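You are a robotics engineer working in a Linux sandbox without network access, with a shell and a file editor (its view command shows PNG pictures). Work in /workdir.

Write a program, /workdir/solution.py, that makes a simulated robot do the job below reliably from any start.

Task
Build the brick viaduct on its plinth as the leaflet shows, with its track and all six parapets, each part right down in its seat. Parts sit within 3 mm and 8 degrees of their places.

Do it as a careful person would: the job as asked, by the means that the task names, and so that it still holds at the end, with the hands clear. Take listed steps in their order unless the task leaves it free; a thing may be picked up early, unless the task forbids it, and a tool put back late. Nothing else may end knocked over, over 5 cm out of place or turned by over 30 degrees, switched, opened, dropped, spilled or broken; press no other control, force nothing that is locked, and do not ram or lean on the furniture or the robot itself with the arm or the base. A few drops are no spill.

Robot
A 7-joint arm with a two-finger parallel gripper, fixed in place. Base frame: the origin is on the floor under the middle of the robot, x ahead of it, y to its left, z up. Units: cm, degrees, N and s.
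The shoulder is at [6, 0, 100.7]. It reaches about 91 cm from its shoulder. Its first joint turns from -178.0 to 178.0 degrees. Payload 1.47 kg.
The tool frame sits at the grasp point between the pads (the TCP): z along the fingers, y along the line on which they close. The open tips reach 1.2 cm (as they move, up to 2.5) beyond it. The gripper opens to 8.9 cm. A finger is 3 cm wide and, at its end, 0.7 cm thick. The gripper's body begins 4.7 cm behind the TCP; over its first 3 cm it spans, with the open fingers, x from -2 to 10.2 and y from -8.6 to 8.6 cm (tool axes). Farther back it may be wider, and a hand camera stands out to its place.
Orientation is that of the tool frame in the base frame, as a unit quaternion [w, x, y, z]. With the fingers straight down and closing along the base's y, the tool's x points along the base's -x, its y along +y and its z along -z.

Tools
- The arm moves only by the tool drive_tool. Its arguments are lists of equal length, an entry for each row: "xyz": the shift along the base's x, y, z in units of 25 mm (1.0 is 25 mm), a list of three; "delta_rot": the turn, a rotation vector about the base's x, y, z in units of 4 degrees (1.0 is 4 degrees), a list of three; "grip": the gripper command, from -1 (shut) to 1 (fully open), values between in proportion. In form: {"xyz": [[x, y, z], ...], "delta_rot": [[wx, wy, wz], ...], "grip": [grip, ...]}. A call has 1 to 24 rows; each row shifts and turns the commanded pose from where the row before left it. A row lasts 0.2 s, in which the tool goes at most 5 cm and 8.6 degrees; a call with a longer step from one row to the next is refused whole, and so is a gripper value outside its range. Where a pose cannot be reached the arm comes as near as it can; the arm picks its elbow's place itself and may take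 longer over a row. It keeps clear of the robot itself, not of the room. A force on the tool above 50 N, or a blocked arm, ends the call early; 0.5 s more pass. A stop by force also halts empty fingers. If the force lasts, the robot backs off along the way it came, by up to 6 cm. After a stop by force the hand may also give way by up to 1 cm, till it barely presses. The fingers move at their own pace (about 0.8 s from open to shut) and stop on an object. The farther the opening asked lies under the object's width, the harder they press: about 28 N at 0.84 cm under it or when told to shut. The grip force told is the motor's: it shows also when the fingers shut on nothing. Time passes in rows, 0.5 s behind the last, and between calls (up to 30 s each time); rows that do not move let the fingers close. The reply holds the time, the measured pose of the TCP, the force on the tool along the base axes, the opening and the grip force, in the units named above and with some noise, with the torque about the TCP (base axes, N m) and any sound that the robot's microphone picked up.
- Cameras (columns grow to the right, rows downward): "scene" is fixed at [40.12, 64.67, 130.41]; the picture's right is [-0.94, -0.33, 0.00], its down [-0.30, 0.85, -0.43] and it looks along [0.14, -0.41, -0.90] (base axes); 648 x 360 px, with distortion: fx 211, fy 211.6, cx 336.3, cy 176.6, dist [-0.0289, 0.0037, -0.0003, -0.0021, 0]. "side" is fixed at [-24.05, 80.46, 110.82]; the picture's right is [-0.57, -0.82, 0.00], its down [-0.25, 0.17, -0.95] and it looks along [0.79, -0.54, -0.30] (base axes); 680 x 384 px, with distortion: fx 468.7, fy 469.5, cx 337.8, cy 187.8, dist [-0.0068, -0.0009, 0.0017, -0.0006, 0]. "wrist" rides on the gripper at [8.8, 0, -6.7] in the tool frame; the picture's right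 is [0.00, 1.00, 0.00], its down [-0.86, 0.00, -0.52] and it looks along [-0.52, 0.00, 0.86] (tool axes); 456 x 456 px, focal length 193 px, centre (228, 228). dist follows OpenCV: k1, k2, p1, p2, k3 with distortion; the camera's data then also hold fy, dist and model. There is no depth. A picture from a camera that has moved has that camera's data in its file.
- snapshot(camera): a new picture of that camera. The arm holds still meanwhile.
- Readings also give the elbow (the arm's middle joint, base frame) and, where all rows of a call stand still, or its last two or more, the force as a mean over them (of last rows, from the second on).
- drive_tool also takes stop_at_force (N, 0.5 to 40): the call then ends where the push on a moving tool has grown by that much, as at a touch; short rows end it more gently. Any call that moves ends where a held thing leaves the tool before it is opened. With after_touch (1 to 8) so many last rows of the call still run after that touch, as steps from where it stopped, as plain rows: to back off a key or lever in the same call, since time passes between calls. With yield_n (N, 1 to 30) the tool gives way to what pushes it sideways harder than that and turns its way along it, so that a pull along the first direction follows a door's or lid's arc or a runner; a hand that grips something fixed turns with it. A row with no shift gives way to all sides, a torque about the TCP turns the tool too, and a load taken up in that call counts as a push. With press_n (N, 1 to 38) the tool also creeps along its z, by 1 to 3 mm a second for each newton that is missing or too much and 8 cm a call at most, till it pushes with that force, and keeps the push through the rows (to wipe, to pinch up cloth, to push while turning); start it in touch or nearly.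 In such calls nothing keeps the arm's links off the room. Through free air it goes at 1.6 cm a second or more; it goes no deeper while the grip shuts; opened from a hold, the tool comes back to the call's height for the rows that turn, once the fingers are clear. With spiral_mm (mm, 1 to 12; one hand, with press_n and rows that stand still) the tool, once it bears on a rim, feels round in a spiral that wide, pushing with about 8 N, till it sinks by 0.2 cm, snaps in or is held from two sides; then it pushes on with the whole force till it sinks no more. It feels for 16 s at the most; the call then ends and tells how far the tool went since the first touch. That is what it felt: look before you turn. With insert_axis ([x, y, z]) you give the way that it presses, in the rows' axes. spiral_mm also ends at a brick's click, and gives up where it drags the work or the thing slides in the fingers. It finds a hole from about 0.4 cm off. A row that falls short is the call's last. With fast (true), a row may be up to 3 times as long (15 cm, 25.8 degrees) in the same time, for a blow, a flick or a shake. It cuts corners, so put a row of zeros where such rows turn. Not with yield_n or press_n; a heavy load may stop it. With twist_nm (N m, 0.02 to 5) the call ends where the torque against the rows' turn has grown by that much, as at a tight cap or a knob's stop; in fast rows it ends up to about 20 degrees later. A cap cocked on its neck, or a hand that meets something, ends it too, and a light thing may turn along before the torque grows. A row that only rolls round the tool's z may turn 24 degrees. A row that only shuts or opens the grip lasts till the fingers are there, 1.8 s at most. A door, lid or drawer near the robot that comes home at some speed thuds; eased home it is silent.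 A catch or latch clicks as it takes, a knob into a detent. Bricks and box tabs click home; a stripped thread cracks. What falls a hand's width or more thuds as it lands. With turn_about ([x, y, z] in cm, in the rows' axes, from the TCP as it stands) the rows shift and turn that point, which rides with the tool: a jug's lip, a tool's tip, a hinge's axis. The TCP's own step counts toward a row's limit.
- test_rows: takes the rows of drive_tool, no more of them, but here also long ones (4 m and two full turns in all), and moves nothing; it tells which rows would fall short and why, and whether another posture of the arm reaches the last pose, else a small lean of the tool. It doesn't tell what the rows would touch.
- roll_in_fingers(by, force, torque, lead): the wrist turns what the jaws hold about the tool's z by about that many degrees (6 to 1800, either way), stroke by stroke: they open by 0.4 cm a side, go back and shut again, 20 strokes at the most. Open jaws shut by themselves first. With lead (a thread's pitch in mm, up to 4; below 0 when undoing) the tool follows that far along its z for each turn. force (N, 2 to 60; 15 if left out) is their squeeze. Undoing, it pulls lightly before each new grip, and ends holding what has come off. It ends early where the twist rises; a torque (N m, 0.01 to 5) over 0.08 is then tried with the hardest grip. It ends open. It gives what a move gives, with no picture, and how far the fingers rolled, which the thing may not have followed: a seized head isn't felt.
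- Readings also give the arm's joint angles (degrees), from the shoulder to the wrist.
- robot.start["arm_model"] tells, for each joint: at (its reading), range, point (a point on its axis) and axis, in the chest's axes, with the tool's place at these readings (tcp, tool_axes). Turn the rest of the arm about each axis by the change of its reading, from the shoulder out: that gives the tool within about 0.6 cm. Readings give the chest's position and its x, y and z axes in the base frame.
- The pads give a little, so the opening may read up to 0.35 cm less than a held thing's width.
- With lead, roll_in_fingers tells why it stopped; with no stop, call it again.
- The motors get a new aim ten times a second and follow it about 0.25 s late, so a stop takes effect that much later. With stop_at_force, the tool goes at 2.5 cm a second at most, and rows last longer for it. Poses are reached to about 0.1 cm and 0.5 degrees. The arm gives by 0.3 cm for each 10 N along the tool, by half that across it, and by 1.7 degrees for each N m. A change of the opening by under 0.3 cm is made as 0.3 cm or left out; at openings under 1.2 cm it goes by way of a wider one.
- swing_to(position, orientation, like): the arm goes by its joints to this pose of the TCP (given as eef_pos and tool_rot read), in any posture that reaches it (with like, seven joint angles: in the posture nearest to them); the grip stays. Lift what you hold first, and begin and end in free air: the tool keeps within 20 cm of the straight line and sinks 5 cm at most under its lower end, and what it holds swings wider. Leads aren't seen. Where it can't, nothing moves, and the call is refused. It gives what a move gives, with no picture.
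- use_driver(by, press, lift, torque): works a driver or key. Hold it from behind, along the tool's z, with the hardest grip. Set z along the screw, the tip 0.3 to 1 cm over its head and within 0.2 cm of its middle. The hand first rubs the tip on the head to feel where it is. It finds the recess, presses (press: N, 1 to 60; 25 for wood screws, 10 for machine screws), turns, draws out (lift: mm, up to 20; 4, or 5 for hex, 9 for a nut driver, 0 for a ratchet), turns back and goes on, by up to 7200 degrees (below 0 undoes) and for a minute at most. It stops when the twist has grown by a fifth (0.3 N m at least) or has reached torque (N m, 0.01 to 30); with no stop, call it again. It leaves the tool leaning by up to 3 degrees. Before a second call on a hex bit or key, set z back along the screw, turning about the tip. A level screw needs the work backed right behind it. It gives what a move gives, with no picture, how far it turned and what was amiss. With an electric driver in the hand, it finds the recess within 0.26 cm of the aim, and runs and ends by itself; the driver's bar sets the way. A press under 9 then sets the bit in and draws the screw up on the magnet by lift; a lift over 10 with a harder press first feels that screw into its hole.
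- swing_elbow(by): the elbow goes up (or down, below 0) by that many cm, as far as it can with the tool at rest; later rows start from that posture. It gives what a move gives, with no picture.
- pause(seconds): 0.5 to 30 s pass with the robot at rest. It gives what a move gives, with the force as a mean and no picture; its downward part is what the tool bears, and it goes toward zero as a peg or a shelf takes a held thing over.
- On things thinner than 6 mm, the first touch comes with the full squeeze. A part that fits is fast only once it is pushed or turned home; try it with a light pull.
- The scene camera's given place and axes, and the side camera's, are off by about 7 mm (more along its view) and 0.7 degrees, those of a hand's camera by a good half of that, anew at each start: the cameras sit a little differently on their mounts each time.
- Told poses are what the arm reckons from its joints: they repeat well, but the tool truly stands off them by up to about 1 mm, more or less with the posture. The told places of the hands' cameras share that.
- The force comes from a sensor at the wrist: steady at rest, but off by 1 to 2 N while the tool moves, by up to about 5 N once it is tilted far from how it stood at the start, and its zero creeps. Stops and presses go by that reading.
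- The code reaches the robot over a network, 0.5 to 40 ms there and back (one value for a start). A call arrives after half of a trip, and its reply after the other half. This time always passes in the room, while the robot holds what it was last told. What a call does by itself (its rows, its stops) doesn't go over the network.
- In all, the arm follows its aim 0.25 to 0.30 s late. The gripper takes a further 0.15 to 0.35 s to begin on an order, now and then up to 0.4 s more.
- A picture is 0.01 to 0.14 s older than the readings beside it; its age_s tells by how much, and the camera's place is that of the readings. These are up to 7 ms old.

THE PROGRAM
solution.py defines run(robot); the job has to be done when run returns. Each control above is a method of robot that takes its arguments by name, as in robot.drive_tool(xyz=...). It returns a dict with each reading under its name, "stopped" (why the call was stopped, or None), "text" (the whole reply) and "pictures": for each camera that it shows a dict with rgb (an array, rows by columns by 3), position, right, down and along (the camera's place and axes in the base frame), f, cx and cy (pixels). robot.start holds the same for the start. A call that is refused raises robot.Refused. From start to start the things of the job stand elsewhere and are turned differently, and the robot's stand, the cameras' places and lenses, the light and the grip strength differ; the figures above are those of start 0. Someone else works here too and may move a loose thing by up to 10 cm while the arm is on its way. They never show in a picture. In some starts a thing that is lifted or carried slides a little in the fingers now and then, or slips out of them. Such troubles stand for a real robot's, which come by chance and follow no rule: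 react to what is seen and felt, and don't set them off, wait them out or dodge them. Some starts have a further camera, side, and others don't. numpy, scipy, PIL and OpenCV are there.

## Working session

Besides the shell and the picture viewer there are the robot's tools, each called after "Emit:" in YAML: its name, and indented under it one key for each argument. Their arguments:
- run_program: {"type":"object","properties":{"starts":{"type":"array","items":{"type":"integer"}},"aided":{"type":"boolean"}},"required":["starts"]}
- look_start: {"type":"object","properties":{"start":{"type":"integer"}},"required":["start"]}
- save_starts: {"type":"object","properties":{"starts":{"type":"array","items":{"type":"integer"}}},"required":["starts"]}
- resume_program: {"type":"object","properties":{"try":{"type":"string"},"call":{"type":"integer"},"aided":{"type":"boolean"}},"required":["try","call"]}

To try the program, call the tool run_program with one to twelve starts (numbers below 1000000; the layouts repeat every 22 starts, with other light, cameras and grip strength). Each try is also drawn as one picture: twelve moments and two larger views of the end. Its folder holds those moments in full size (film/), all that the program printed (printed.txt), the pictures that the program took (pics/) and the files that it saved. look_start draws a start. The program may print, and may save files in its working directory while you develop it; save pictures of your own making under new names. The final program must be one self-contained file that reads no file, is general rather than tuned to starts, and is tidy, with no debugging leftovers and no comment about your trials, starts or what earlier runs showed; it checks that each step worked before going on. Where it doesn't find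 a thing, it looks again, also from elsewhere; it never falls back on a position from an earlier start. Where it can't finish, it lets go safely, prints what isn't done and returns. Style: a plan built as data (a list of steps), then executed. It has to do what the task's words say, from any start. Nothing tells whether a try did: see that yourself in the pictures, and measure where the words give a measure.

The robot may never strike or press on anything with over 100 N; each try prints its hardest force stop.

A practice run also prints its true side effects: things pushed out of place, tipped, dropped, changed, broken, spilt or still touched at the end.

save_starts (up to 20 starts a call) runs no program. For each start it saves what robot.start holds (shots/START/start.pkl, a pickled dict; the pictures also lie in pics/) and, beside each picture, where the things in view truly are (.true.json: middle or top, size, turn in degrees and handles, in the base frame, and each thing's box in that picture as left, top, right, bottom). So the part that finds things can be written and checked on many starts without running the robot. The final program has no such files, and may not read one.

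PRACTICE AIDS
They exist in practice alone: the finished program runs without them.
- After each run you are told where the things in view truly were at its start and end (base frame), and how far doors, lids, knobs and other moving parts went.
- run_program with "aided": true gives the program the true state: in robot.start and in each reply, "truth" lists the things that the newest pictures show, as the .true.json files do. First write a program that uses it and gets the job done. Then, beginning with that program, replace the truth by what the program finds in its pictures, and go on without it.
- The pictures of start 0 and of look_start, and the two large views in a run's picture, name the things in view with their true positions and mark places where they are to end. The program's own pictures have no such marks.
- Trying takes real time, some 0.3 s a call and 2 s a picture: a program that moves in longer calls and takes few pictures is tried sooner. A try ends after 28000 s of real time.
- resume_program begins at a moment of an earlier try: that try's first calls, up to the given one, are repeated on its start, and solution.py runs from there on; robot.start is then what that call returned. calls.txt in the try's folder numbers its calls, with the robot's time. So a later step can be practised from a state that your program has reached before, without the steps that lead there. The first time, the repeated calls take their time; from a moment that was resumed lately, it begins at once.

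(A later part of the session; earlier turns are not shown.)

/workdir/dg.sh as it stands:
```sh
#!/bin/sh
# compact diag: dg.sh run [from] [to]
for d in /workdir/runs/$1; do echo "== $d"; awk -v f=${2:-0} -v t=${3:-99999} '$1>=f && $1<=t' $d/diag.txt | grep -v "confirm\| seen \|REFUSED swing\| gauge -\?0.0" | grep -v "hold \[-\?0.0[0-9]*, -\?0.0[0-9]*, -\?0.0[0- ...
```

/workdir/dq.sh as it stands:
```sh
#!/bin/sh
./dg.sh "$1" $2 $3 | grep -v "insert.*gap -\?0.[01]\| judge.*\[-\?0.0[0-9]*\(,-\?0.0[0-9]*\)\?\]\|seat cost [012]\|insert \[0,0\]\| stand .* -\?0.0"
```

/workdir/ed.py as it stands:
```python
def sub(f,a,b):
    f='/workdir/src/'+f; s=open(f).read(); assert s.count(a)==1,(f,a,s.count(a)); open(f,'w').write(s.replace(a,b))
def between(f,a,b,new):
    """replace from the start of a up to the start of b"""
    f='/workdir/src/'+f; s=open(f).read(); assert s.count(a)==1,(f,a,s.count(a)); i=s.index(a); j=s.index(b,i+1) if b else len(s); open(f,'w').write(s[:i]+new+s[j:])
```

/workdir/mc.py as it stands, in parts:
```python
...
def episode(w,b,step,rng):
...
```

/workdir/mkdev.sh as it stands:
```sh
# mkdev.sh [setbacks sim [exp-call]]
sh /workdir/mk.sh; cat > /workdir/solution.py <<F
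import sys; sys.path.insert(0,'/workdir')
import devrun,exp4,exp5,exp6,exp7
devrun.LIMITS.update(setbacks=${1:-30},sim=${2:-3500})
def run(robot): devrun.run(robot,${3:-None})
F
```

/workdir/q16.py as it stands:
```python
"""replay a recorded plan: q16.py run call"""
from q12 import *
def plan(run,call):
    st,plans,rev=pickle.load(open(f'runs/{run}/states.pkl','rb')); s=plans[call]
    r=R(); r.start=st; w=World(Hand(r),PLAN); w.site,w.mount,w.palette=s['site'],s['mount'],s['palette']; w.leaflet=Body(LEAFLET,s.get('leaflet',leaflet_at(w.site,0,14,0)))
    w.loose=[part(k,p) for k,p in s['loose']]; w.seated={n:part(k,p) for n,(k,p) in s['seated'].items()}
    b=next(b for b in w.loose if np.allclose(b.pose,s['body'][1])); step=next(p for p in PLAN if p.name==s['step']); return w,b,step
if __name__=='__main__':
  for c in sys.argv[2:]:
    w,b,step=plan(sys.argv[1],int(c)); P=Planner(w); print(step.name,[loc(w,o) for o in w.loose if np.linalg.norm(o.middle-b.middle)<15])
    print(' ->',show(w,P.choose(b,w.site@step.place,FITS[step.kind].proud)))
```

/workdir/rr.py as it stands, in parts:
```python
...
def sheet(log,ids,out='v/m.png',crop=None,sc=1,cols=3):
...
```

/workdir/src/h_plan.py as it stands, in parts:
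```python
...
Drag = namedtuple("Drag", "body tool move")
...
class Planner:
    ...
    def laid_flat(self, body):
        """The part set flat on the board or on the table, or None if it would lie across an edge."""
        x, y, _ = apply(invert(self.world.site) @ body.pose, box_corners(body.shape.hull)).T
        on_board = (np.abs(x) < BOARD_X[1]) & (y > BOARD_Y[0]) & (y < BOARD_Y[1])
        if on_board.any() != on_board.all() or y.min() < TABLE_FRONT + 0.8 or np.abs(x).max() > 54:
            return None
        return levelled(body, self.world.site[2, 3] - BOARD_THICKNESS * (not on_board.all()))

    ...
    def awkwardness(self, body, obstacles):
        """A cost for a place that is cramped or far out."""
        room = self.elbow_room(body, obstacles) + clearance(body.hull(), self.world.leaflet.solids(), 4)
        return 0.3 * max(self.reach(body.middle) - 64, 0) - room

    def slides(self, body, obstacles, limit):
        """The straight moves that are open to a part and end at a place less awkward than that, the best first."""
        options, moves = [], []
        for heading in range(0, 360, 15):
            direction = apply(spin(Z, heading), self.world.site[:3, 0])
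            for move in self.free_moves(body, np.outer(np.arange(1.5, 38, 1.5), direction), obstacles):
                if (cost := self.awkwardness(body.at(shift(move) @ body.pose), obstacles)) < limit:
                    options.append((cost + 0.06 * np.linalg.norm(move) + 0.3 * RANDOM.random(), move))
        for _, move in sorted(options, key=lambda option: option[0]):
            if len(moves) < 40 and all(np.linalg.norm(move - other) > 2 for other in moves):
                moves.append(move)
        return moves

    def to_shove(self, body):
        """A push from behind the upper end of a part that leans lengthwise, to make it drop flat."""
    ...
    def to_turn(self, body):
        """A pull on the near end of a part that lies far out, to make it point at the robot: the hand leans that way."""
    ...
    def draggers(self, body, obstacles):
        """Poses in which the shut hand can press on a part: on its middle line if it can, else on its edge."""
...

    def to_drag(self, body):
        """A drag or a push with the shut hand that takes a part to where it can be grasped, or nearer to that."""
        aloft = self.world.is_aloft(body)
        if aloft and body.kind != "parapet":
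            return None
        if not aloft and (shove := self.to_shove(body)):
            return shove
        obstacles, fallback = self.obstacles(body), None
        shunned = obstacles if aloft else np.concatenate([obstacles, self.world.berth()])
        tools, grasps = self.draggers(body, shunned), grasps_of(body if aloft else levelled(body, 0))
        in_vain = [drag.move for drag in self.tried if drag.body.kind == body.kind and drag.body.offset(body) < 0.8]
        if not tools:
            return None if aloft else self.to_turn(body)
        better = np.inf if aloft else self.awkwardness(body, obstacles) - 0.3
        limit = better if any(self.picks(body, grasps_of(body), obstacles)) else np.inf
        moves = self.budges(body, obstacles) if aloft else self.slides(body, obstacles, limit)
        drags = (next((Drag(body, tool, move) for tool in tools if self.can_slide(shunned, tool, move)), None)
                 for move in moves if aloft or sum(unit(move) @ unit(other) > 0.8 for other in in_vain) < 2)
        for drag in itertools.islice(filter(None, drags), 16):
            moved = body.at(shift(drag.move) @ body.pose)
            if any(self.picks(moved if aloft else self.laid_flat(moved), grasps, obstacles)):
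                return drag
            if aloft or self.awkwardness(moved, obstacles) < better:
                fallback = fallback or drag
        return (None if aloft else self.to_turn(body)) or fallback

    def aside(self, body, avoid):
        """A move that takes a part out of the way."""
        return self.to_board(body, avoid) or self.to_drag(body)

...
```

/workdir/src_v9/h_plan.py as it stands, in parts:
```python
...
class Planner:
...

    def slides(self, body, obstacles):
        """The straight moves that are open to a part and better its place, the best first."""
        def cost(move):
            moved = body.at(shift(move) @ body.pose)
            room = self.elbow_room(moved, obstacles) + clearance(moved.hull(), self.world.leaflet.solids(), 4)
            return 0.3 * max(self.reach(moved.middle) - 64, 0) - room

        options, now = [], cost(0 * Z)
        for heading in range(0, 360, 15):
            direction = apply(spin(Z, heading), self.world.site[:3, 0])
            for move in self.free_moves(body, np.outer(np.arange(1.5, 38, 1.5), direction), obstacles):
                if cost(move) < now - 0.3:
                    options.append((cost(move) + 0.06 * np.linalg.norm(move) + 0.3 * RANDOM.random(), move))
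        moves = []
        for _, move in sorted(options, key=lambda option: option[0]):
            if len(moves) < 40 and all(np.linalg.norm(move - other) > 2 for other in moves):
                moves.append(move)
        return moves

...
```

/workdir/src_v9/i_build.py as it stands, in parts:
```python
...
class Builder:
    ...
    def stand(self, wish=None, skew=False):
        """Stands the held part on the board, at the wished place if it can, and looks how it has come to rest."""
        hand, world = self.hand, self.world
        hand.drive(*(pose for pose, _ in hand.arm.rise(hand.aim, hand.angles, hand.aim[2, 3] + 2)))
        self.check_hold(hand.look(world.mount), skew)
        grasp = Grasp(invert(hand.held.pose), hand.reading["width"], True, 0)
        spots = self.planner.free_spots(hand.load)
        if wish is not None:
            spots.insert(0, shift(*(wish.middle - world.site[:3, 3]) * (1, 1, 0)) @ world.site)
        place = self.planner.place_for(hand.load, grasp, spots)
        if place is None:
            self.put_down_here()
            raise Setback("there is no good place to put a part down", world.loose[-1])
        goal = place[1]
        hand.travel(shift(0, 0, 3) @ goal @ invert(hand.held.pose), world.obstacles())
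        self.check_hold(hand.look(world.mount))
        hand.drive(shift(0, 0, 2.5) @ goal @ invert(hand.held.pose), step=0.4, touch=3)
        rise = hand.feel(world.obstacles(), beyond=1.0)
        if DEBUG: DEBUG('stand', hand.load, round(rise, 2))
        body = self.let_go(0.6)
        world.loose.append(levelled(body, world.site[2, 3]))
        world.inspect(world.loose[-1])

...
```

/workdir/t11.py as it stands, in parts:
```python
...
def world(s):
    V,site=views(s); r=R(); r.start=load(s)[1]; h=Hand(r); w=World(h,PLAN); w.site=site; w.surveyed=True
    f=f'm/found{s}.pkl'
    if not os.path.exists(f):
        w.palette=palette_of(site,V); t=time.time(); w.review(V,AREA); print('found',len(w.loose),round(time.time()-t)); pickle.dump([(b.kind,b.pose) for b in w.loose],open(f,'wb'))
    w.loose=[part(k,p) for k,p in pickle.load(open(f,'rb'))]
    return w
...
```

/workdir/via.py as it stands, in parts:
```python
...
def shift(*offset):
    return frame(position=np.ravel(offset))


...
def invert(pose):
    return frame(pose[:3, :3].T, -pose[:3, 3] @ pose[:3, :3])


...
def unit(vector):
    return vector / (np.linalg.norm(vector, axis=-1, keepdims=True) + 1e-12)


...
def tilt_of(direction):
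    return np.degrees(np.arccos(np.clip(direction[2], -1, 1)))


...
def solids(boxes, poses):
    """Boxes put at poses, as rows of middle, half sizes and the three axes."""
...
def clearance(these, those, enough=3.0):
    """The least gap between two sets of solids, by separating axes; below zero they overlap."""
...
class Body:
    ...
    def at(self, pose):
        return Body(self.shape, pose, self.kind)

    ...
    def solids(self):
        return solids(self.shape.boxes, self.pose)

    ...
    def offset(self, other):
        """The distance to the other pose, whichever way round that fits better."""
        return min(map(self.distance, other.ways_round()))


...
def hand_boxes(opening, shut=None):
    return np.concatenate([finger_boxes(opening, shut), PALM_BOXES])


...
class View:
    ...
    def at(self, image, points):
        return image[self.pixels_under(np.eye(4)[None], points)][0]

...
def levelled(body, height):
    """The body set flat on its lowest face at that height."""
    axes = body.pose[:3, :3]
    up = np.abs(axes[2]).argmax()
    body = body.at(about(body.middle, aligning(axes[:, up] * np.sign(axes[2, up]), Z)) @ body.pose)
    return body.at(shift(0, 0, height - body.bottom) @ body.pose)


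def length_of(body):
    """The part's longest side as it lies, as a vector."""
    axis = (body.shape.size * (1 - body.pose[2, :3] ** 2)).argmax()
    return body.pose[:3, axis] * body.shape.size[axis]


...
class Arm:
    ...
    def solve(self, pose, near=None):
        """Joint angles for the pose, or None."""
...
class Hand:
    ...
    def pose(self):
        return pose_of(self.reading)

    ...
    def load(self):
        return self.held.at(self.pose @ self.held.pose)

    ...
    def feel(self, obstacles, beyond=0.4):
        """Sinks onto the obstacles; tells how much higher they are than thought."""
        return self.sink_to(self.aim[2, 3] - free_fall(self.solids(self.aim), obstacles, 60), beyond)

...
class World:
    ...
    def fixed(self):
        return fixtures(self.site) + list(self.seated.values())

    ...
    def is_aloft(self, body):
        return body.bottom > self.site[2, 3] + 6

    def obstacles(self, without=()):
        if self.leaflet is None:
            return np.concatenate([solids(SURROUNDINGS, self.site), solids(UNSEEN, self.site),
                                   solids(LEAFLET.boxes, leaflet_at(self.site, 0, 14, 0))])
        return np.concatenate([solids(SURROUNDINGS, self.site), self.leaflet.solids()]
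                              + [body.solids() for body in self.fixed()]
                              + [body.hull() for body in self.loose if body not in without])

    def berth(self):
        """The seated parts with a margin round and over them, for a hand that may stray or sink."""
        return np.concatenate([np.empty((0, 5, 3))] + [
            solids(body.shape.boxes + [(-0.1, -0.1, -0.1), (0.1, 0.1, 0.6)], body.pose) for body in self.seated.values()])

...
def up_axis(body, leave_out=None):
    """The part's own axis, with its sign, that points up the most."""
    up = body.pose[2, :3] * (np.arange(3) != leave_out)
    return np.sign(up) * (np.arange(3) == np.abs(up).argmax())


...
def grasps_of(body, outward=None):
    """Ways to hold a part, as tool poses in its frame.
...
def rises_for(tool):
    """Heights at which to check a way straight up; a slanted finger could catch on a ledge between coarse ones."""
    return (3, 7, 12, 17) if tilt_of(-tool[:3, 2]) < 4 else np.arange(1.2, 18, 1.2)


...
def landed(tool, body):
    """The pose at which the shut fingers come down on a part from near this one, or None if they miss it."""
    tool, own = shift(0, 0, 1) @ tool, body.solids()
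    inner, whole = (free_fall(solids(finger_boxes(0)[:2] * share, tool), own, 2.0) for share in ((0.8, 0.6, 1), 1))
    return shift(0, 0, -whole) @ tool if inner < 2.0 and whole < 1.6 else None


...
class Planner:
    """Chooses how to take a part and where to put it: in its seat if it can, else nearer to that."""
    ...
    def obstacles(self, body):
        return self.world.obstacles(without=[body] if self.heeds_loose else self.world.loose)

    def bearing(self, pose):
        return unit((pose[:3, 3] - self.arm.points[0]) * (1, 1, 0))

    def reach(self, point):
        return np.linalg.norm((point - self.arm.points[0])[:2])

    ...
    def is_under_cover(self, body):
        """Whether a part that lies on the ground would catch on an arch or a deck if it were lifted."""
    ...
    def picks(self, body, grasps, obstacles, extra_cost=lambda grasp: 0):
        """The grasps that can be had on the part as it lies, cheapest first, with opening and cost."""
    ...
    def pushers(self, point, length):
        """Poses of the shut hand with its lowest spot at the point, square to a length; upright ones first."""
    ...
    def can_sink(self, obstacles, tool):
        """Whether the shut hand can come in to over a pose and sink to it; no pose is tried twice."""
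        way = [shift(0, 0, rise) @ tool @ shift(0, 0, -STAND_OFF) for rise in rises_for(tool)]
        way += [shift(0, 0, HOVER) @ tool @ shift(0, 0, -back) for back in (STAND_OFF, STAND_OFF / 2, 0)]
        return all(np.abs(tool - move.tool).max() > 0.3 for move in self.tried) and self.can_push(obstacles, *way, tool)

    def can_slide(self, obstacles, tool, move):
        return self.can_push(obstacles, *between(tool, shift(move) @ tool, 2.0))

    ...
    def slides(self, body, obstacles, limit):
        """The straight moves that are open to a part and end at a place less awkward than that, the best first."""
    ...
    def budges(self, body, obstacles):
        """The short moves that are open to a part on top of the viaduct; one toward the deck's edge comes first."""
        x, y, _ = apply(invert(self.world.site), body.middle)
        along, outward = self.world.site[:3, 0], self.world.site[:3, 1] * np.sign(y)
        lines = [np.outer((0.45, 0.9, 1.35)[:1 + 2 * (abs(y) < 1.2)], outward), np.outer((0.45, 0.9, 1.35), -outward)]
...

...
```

```bash
cd /workdir && cat > mq.py <<'E'
"""mq.py case... : why a monte carlo case fails"""
from mc import *
np.set_printoptions(suppress=True,precision=2)
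def case(name):
    st=pickle.load(open(f'mc/{name}.pkl','rb')); w,b,step=plan(st['run'],st['call']); w.loose.remove(b); b=b.at(st['pose']); w.loose.append(b); return w,b,step
def why(w,b,step):
    P=Planner(w); obs=P.obstacles(b); length=length_of(b)
    print(loc(w,b),'reach %.0f'%P.reach(b.middle),'bearing',(P.bearing(b.pose)@w.site[:3,:3])[:2],len(w.seated),'covered',P.is_under_cover(b),[loc(w,o) for o in w.loose if o is not b and np.linalg.norm(o.middle-b.middle)<12])
    pk=list(itertools.islice(P.picks(b,grasps_of(b,P.bearing(b.pose)),obs),40)); print('  picks',len(pk),[(round(tilt_of(-(b.pose@g.pose)[:3,2])),round(g.width,1),g.square) for g,*_ in pk[:6]])
    top=b.middle+Z*(b.shape.size@np.abs(up_axis(b)))/2
    aloft=w.is_aloft(b); moves=P.budges(b,obs) if aloft else P.slides(b,obs,np.inf); print('  moves',[(m@w.site[:3,:3])[:2].round(0).tolist() for m in moves[:8]],len(moves))
    sh=obs if aloft else np.concatenate([obs,w.berth()])
    for side in (0,1.5,-1.5,2.7,-2.7):
        why=Counter(); ok=[]
        for along in (0,.35,-.35):
            for t in P.pushers(top+along*length+side*unit(np.cross(length,Z)),length):
                t=landed(t,b)
                if t is None: why['miss']+=1; continue
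                way=[shift(0,0,r)@t@shift(0,0,-STAND_OFF) for r in rises_for(t)]+[t]
                H=solids(hand_boxes(0),way)
                if clearance(H,np.delete(sh,2,0),.1)<=.05: why['hit']+=1
                elif clearance(H,obs[2:3],.1)<=.05: why['leaflet']+=1
                elif P.arm.solve(t) is None: why['reach']+=1
                elif not P.can_sink(sh,t): why['reach2']+=1
                else: ok.append((round(tilt_of(-t[:3,2])),sum(P.can_slide(sh,t,m) for m in moves[:10])))
        print('  side',side,dict(why),ok[:8])
if __name__=='__main__':
    for n in sys.argv[1:]:
        why(*case(n)); print(episode(*case(n),np.random.default_rng(0)))
E
python mq.py 1_24 1_42 1_135 2_81
```

```text
tra(-0.22,-7.82,2.75 y60 t97) reach 41 bearing [0.47 0.88] 10 covered True ['tra(-8.52,-15.52,1.08 y-0 t0)']
  picks 0 []
  moves [[-1.0, 0.0], [-4.0, 0.0]] 2
  side 0 {'hit': 141, 'reach': 28, 'reach2': 2} [(10, 0), (18, 2), (27, 2), (27, 2), (27, 2), (38, 2), (38, 2), (38, 2)]
  side 1.5 {'miss': 120, 'hit': 47, 'reach2': 3, 'reach': 12} [(10, 2), (18, 2), (18, 2), (18, 2), (27, 2), (27, 2), (27, 2), (0, 2)]
  side -1.5 {'miss': 126, 'hit': 58, 'reach2': 4, 'reach': 8} [(0, 2), (0, 2), (10, 2), (10, 2), (10, 2), (18, 2), (18, 2), (18, 2)]
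  side 2.7 {'miss': 192, 'hit': 5} [(10, 2), (18, 2), (18, 2), (10, 2), (10, 2), (18, 2), (18, 2)]
  side -2.7 {'miss': 192, 'hit': 10} [(10, 2), (10, 2)]
(False, [None])
par(8.72,-4.50,3.05 y-7 t180) reach 46 bearing [0.09 1.  ] 13 covered False []
  picks 0 []
  moves [[3.0, -5.0], [-5.0, -5.0], [-3.0, -5.0], [0.0, -4.0], [-8.0, -4.0], [-19.0, -5.0], [-30.0, -8.0], [-36.0, -0.0]] 40
  side 0 {'hit': 198, 'reach2': 1, 'reach': 5} []
  side 1.5 {'miss': 192, 'hit': 8, 'reach': 3, 'reach2': 1} []
  side -1.5 {'miss': 192, 'hit': 12} []
  side 2.7 {'miss': 198, 'hit': 3, 'reach': 3} []
  side -2.7 {'miss': 198, 'hit': 6} []
(False, [None])
par(1.19,-2.79,13.44 y2 t90) reach 46 bearing [0.02 1.  ] 15 covered False []
  picks 0 []
  moves [[-0.0, -0.0], [0.0, 0.0], [1.0, 0.0], [3.0, 0.0], [4.0, 0.0], [6.0, 0.0], [7.0, 0.0], [-1.0, -0.0]] 14
  side 0 {'reach': 30, 'reach2': 8, 'hit': 3} [(0, 10), (0, 10), (0, 10), (10, 10), (10, 10), (10, 10), (10, 10), (10, 10)]
  side 1.5 {'miss': 102, 'reach': 20, 'reach2': 6} [(0, 10), (10, 10), (10, 10), (10, 10), (10, 10), (10, 8), (10, 10), (18, 10)]
  side -1.5 {'miss': 102, 'reach': 15, 'hit': 16} [(0, 10), (10, 10), (10, 8), (10, np.int64(9)), (10, np.int64(9)), (10, 10), (10, 10), (18, 10)]
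  side 2.7 {'miss': 198, 'reach': 3} [(10, 10), (10, 10), (10, 10)]
  side -2.7 {'miss': 198, 'hit': 6} []
(False, ['par(1.19,-2.79,13.44 y2 t90) drag [-0.  -0.5] t0', None])
par(6.34,5.20,2.42 y107 t83) reach 61 bearing [0.12 0.99] 13 covered True []
  picks 0 []
  moves [[1.0, 1.0], [3.0, -0.0], [-1.0, 1.0], [6.0, 2.0]] 4
  side 0 {'hit': 184, 'reach': 3, 'leaflet': 10, 'reach2': 4} [(10, np.int64(3)), (10, np.int64(3)), (27, np.int64(0))]
  side 1.5 {'miss': 102, 'hit': 85, 'leaflet': 6, 'reach2': 2, 'reach': 4} [(10, 4), (10, 4), (18, np.int64(0)), (27, 2), (27, 2)]
  side -1.5 {'miss': 102, 'hit': 94, 'leaflet': 4, 'reach2': 2, 'reach': 2} []
  side 2.7 {'miss': 192, 'hit': 12} []
  side -2.7 {'miss': 186, 'hit': 18} []
(False, [None])
```

```bash
cd /workdir && python - <<'E'
from mq import *
w,b,step=case('1_42'); P=Planner(w); length=length_of(b); top=b.middle+Z*(b.shape.size@np.abs(up_axis(b)))/2
names=['sur','leaf']+['fix']*8+list(w.seated); groups=[solids(SURROUNDINGS,w.site),w.leaflet.solids()]+[x.solids() for x in w.fixed()]
for t in P.pushers(top,length):
    t=landed(t,b); l=invert(w.site)@t
    way=[shift(0,0,r)@t@shift(0,0,-STAND_OFF) for r in rises_for(t)]
    if l[1,2]>0.2:
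        c=[clearance(solids(hand_boxes(0),t),g) for g in groups]; c2=[clearance(solids(hand_boxes(0),way),g) for g in groups]
        print(l[:3,2],l[:3,0],'%.2f'%min(c),names[np.argmin(c)],'%.2f'%min(c2),names[np.argmin(c2)],P.arm.solve(t))
E
```

```text
[ 0.04  0.31 -0.95] [ 0.99 -0.13 -0.  ] -2.18 right deck 0.54 right deck [ 39.8    5.63   0.   146.23  -3.72  10.18  95.72]
[ 0.04  0.31 -0.95] [-0.99  0.13  0.  ] -2.18 right deck 0.54 right deck [ 39.79   5.63   0.   146.23  -3.71  10.18 -84.29]
[ 0.04  0.31 -0.95] [0.12 0.94 0.31] -0.99 right track 0.13 right deck [ 39.8    6.28   0.   144.8   -3.49  10.96   5.49]
[ 0.04  0.31 -0.95] [-0.12 -0.94 -0.31] -0.40 middle deck 0.13 right deck None
[ 0.06  0.45 -0.89] [ 0.99 -0.13 -0.  ] -1.06 right deck 1.75 right deck [ 30.94   6.52   0.   149.12 -51.26  -3.91 135.22]
[ 0.06  0.45 -0.89] [-0.99  0.13  0.  ] -1.06 right deck 1.75 right deck [ 30.94   6.52   0.   149.13 -51.23  -3.91 -44.81]
[ 0.06  0.45 -0.89] [0.11 0.88 0.45] -0.39 right deck 0.85 right deck [ 32.63   6.38   0.   149.4  -40.87  -3.5   36.35]
[ 0.06  0.45 -0.89] [-0.11 -0.88 -0.45] 0.75 middle deck 0.85 right deck [  32.64    6.38    0.    149.4   -40.83   -3.5  -143.68]
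[ 0.08  0.61 -0.79] [ 0.99 -0.13 -0.  ] 0.13 right deck 2.82 right deck None
[ 0.08  0.61 -0.79] [-0.99  0.13  0.  ] 0.13 right deck 2.82 right deck None
[ 0.08  0.61 -0.79] [0.1  0.78 0.62] 0.82 right deck 1.79 right deck None
[ 0.08  0.61 -0.79] [-0.1  -0.78 -0.62] 1.15 right pier 1.79 right deck None
```

```bash
cd /workdir && python - <<'E'
from ed import *
between('h_plan.py','    def to_drag(self','    def aside(','''    def drags(self, body, obstacles):
        """The drags that can be made on a part, the best first; directions that have failed twice are left out."""
        aloft = self.world.is_aloft(body)
        shunned = obstacles if aloft else np.concatenate([obstacles, self.world.berth()])
        if not (tools := self.draggers(body, shunned)):
            return
        in_vain = [drag.move for drag in self.tried if drag.body.kind == body.kind and drag.body.offset(body) < 0.8]
        for move in (self.budges if aloft else self.slides)(body, obstacles):
            if aloft or sum(unit(move) @ unit(other) > 0.8 for other in in_vain) < 2:
                usable = (Drag(body, tool, move) for tool in tools if self.can_slide(shunned, tool, move))
                yield from itertools.islice(usable, 1)

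    def to_drag(self, body):
        """A drag or a push with the shut hand that takes a part to where it can be grasped, or nearer to that."""
        aloft = self.world.is_aloft(body)
        if aloft and body.kind != "parapet":
            return None
        if not aloft and (shove := self.to_shove(body)):
            return shove
        obstacles, grasps, fallback = self.obstacles(body), grasps_of(body if aloft else levelled(body, 0)), None
        for drag in itertools.islice(self.drags(body, obstacles), 16):
            moved = body.at(shift(drag.move) @ body.pose)
            if any(self.picks(moved if aloft else self.laid_flat(moved), grasps, obstacles)):
                return drag
            fallback = fallback or drag
        return (None if aloft else self.to_turn(body)) or fallback

''')
sub('h_plan.py','''    def slides(self, body, obstacles, limit):
        """The straight moves that are open to a part and end at a place less awkward than that, the best first."""
        options, moves = [], []
''','''    def slides(self, body, obstacles):
        """The straight moves that are open to a part, the best first; if it can be grasped, only to better places."""
        limit = self.awkwardness(body, obstacles) - 0.3 if any(self.picks(body, grasps_of(body), obstacles)) else np.inf
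        options, moves = [], []
''')
E
sed -i 's/P.slides(b,obs,np.inf)/P.slides(b,obs)/' mq.py; sh mk.sh; python q16.py 035_start321 704 787; python - <<'E'
from mq import *
for n in ('1_24','1_135','2_81'): print(episode(*case(n),np.random.default_rng(0)))
E
```

```text
near middle parapet ['par(45.17,-11.80,-0.23 y169 t87)', 'par(37.55,-14.90,0.28 y-0 t90)']
 -> par(37.55,-14.90,0.28 y-0 t90) drag [-15.   0.] t0
near right parapet ['par(37.56,-14.90,0.29 y0 t90)']
 -> par(37.56,-14.90,0.29 y0 t90) drag [-16.5   0. ] t0
(True, ['tra(-0.22,-7.82,2.75 y60 t97) drag [-4.5  0. ] t18', 'tra(-4.71,-7.84,2.74 y60 t98) drag [ 1.4 -0.4] t18', 'tra(-3.27,-8.22,2.68 y60 t97) drag [-1.5  0. ] t10', 'tra(-4.76,-8.23,2.68 y61 t97) drag [1.4 0.4] t18', 'tra(-3.36,-7.82,2.75 y60 t98) drag [1.4 0.4] t18', 'tra(-1.92,-7.67,2.77 y58 t103) drag [-2.9 -0.8] t18', 'tra(-4.54,-8.68,2.47 y51 t124) drag [-22.5   0. ] t10', 'tra(-27.00,-8.41,1.22 y53 t114) -> tra(-36.00,5.50,6.73 y-180 t90) cost 8.1 w1.3 o3.1 t32 sq0', 'tra(-36.00,5.50,6.73 y-180 t90) -> seat cost 7.7 w2.5 o4.3 t58 sq1'])
(False, ['par(1.19,-2.79,13.44 y2 t90) drag [-0.  -0.5] t0', None])
(True, ['par(6.34,5.20,2.42 y107 t83) drag [1.4 0.4] t10', 'par(7.72,6.69,1.85 y112 t82) drag [19.5 -0. ] t0', 'par(27.71,6.27,0.29 y108 t90) -> par(-33.00,-7.00,4.39 y30 t90) cost 7.7 w1.7 o3.5 t19 sq1', 'par(-33.00,-7.00,4.39 y30 t90) -> par(-33.00,-14.50,4.39 y66 t90) cost 11.5 w0.6 o2.4 t0 sq1', 'par(-33.00,-14.50,4.39 y66 t90) -> seat cost 6.4 w0.6 o2.4 t58 sq1'])
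```

```bash
cd /workdir && for s in 313 317 322; do ./dq.sh 035_start$s | cut -c1-150; done
```

```text
== /workdir/runs/035_start313
 80 170 hold [-0.04,-0.0,0.62] [0.0,-0.5,0.0] [0.79,0.61,0.84,0.88,0.7] 
 188 347 P arc(46.6,-7.48,1.20 y106 t0) arc(-33.00,5.50,2.40 y90 t0) cost 4.1 w4.3 o6.1 t25>25 sq0
 199 366 hold [-0.01,0.01,0.05] [0.4,0.9,2.5] [0.96,0.56,0.83,0.89,1.15,1.15,0.83] 
 208 379 hold [0.33,-0.01,2.24] [0.1,-0.3,-0.5] [0.37,0.31,0.37,0.45,0.57,0.42] 
 209 379 STOP stopped in row 1: the held thing left the tool; the commanded pose is now the measured one
 209 379 !! the arch has left the fingers
 255 453 hold [0.03,0.0,0.62] [0.0,-1.2,0.1] [0.73,1.05,1.1,0.97,0.81] 
 270 476 sight [-0.1,0.12,-0.0] 0.17 
 270 476 !! the deck is not where it was
 394 666 STOP stopped in row 6: the held thing left the tool; the commanded pose is now the measured one
 394 666 !! the parapet has left the fingers
 412 698 STOP stopped in row 4: the held thing left the tool; the commanded pose is now the measured one
 412 698 !! the parapet has left the fingers
 500 847 P par(25.5,-12.97,1.15 y0 t0) seat cost 3.3 w0.6 o2.4 t0>0 sq1
 552 931 P par(40.7,1.19,0.85 y145 t0) par(-33.00,0.50,0.85 y90 t0) cost 5.7 w1.1 o2.9 t25>25 sq0
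 562 953 hold [-0.15,-0.21,0.27] [11.7,-4.3,-7.0] [0.19,-0.02,0.13,0.09,-0.01,0.23,1.14,0.88] 
 624 1038 !! the viaduct is built
== /workdir/runs/035_start317
 53 124 STOP the held thing left the tool; the commanded pose is now the measured one
 53 124 !! the abutment has left the fingers
 98 191 P abu(-31.6,4.79,2.60 y90 t90) abu(-36.00,5.50,6.45 y-0 t0) cost 4.3 w4.0 o5.8 t32>58 sq1
 114 217 hold [-0.03,-0.0,0.07] [0.0,-1.0,-0.0] [1.08,0.61,0.74,0.94,1.12,0.99] 
 142 264 hold [-0.05,-0.01,0.49] [0.1,0.2,0.0] [0.85,0.62,0.73,0.88,0.73] 
 191 333 P pie(-21.9,15.24,0.48 y-89 t97) pie(-27.00,8.00,1.00 y180 t90) cost 13.7 w4.9 o6.7 t3>10 sq1
 221 383 P pie(-26.9,8.00,1.00 y-0 t90) pie(-24.00,3.00,5.45 y60 t0) cost 3.9 w4.9 o6.7 t32>58 sq1
 236 404 stand pie(-23.9,3.05,8.74 y60 t0) 3.29
 264 446 hold [0.05,-0.0,0.51] [0.0,-1.5,0.0] [0.89,0.5,0.92,0.97,0.99,0.85] 
 336 564 P arc(43.2,6.10,1.79 y41 t9) seat cost 3.7 w4.0 o5.8 t23>32 sq1
 458 748 P tra(-8.4,-15.49,1.08 y0 t0) seat cost 3.1 w2.5 o4.3 t0>0 sq1
 617 988 P par(45.2,-3.70,-0.35 y108 t0) par(-33.00,-2.00,0.85 y120 t0) cost 4.0 w0.8 o2.0 t15>15 sq0
 627 1006 hold [-0.51,0.0,1.07] [-2.1,-0.2,0.1] [0.91,0.66,0.78,0.66,1.07,1.07,0.86] 
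 634 1020 stand par(-32.9,-1.91,-0.20 y90 t0) -inf
 688 1097 !! the viaduct is built
== /workdir/runs/035_start322
 46 107 sight [-0.01,0.06,-0.0] 0.45 
 154 274 hold [0.03,0.0,0.6] [0.1,-0.5,0.1] [0.76,0.43,0.97,0.63,0.78] 
 223 385 STOP stopped in row 5: the held thing left the tool; the commanded pose is now the measured one
 223 385 !! the deck has left the fingers
 301 502 P tra(-8.4,-15.46,1.08 y0 t0) seat cost 3.2 w2.5 o4.3 t0>0 sq1
 314 523 STOP the held thing left the tool; the commanded pose is now the measured one
 314 523 !! the track has left the fingers
 339 562 STOP stopped in row 2: the held thing left the tool; the commanded pose is now the measured one
 339 562 !! the track has left the fingers
 372 618 P tra(8.4,-15.49,1.08 y0 t0) seat cost 3.3 w2.5 o4.3 t0>0 sq1
 389 645 !! the track has left the fingers
 482 793 hold [0.15,0.08,0.0] [0.0,-0.1,0.2] [0.77,0.52,0.58,0.63,0.66] 
 490 803 insert [0,1] gap 0.61 seat [0.0,-0.02]
 495 808 insert [0,2] gap 0.68 seat [0.01,-0.04]
 500 813 insert [0,3] gap 0.67 seat [-0.0,-0.03]
 505 818 insert [0,4] gap 0.65 seat [-0.05,-0.02]
 510 824 insert [0,5] gap 0.25 seat [0.02,-0.04]
 583 931 P par(46.0,-1.60,-0.22 y38 t95) par(-33.00,-9.50,4.39 y-150 t90) cost 8.9 w1.7 o3.5 t25>58 sq1
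 611 978 P par(-33.0,-9.45,4.39 y166 t90) seat cost 6.4 w0.6 o2.4 t58>32 sq1
 633 1013 insert [0,1] gap 0.48 seat [-0.08,0.12]
 669 1056 !! the viaduct is built
```

```bash
cd /workdir && ./dg.sh 035_start317 191 264 | cut -c1-150; python rr.py 035_start317 226-240 | cut -c1-170; python - <<'E'
import rr
s,log=rr.load('035_start317'); rr.sheet(log,[225,230,233,238],cols=2,sc=1.2)
E
```

```text
== /workdir/runs/035_start317
 191 333 P pie(-21.9,15.24,0.48 y-89 t97) pie(-27.00,8.00,1.00 y180 t90) cost 13.7 w4.9 o6.7 t3>10 sq1
 209 368 stand pie(-27.0,8.03,0.99 y11 t90) 0.02
 221 383 P pie(-26.9,8.00,1.00 y-0 t90) pie(-24.00,3.00,5.45 y60 t0) cost 3.9 w4.9 o6.7 t32>58 sq1
 236 404 stand pie(-23.9,3.05,8.74 y60 t0) 3.29
 251 420 P pie(-24.4,2.81,5.45 y63 t0) seat cost 0.8 w4.9 o6.7 t10>10 sq1
 264 446 hold [0.05,-0.0,0.51] [0.0,-1.5,0.0] [0.89,0.5,0.92,0.97,0.99,0.85] 
226 drive d[1.5, -1.5, -3.39] n11 g6.70 5 t392 [38.42, 50.02, 78.44] w 6.69 0.0 F [0.0, -0.4, -0.3]  
227 drive d[0.0, 0.0, 0.0] n1 g3.60  t394 [38.4, 50.02, 78.42] w 4.86 26.6 F [0.0, -0.3, -0.3]  
228 drive d[0.0, 0.0, 1.5] n4 g3.60 20 t395 [38.4, 49.98, 79.98] w 4.86 27.0 F [0.1, -0.7, -1.1]  
229 drive d[0.0, 0.0, 2.0] n2 g3.60  t396 [38.48, 49.95, 81.82] w 4.86 27.1 F [0.1, -0.9, -1.1]  
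230 snapshot
231 swing_to REFUSED it found no way there; nothing moved
232 swing  t399 [41.45, 46.65, 85.57] w 4.86 27.6 F [-0.4, -0.6, -1.5]  
233 swing  t402 [35.34, 43.31, 84.8] w 4.86 26.9 F [0.5, -0.5, 2.8]  
234 snapshot
235 drive d[0.0, 0.0, -0.5] n2 g3.60 3 t403 [35.26, 43.35, 84.81] w 4.86 26.5 F [-0.5, -0.1, 0.1] stopped in row 2: the force on 
236 drive d[0.0, 0.0, -2.28] n8 g3.60 2.5 t404 [35.41, 43.27, 84.82] w 4.86 26.7 F [0.0, 0.0, -0.2] stopped in row 2: the force on 
237 drive d[0.0, 0.0, 0.0] n1 g6.16  t405 [35.41, 43.27, 84.82] w 6.21 0.1 F [-0.1, -0.3, -0.4]  
238 drive d[-3.28, -0.87, 2.12] n4 g6.16  t406 [32.08, 42.38, 86.94] w 6.21 0.1 F [0.0, -0.6, -0.3]  
239 drive d[0.0, 0.0, 0.0] n1 g8.89  t408 [32.1, 42.37, 86.94] w 8.9 0.1 F [0.1, -0.5, -0.4]  
240 drive d[0.0, 0.0, 4.0] n2 g8.89  t409 [32.08, 42.33, 90.99] w 8.9 0.1 F [-0.1, -0.5, -0.3]  
```

View /workdir/v/m.png

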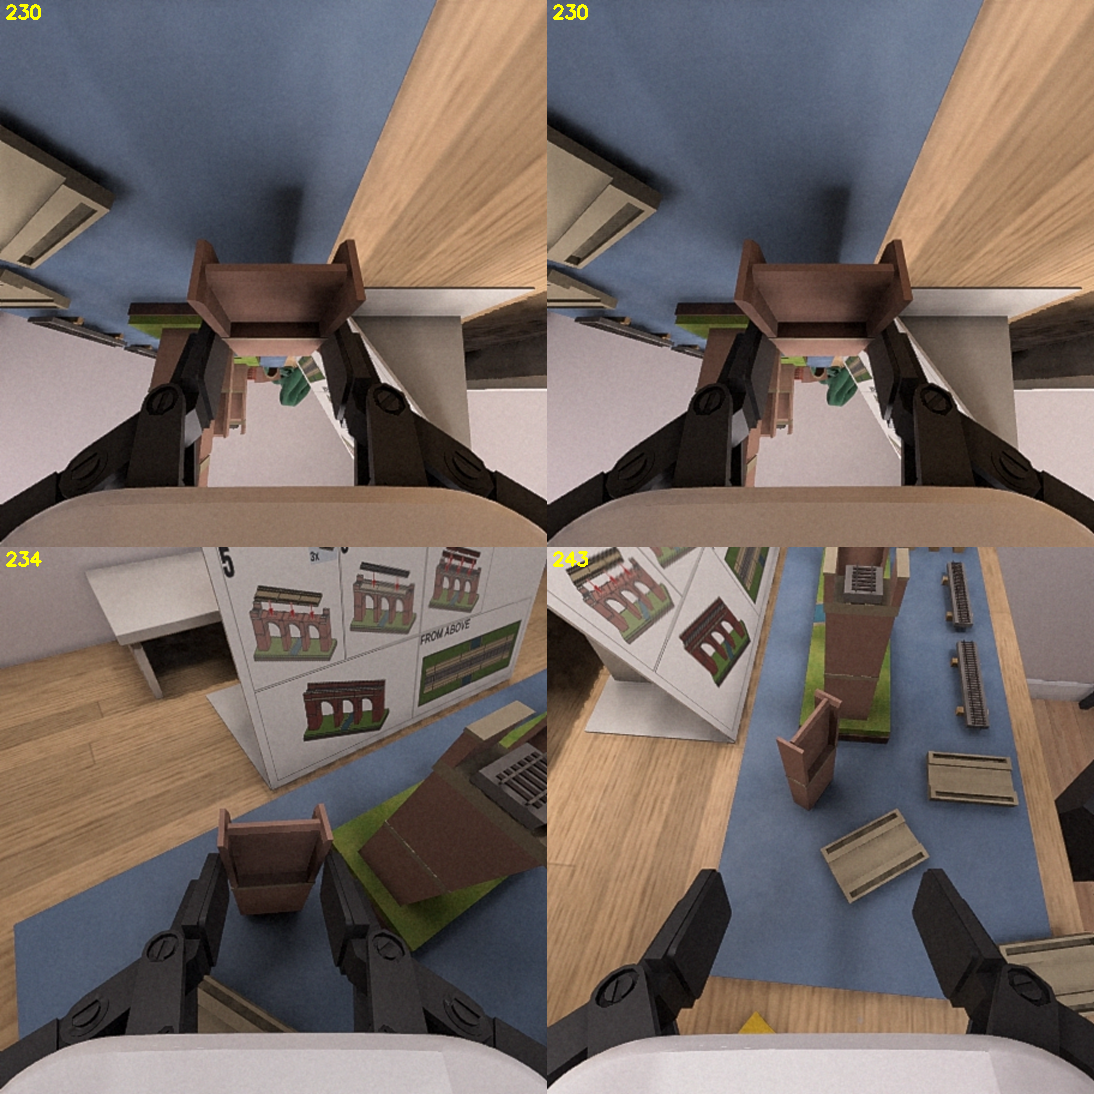

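```bash
cd /workdir && python - <<'E'
from ed import *
sub('i_build.py',"""        rise = hand.feel(world.obstacles(), beyond=1.0)
        if DEBUG: DEBUG('stand'""","""        rise = hand.feel(world.obstacles(), beyond=2.0)
        if DEBUG: DEBUG('stand'""")
E
sh mkdev.sh; (OMP_NUM_THREADS=1 nohup python mc.py 3 1700 > mc3.txt 2>&1 &)
```

```text
(no output)
```

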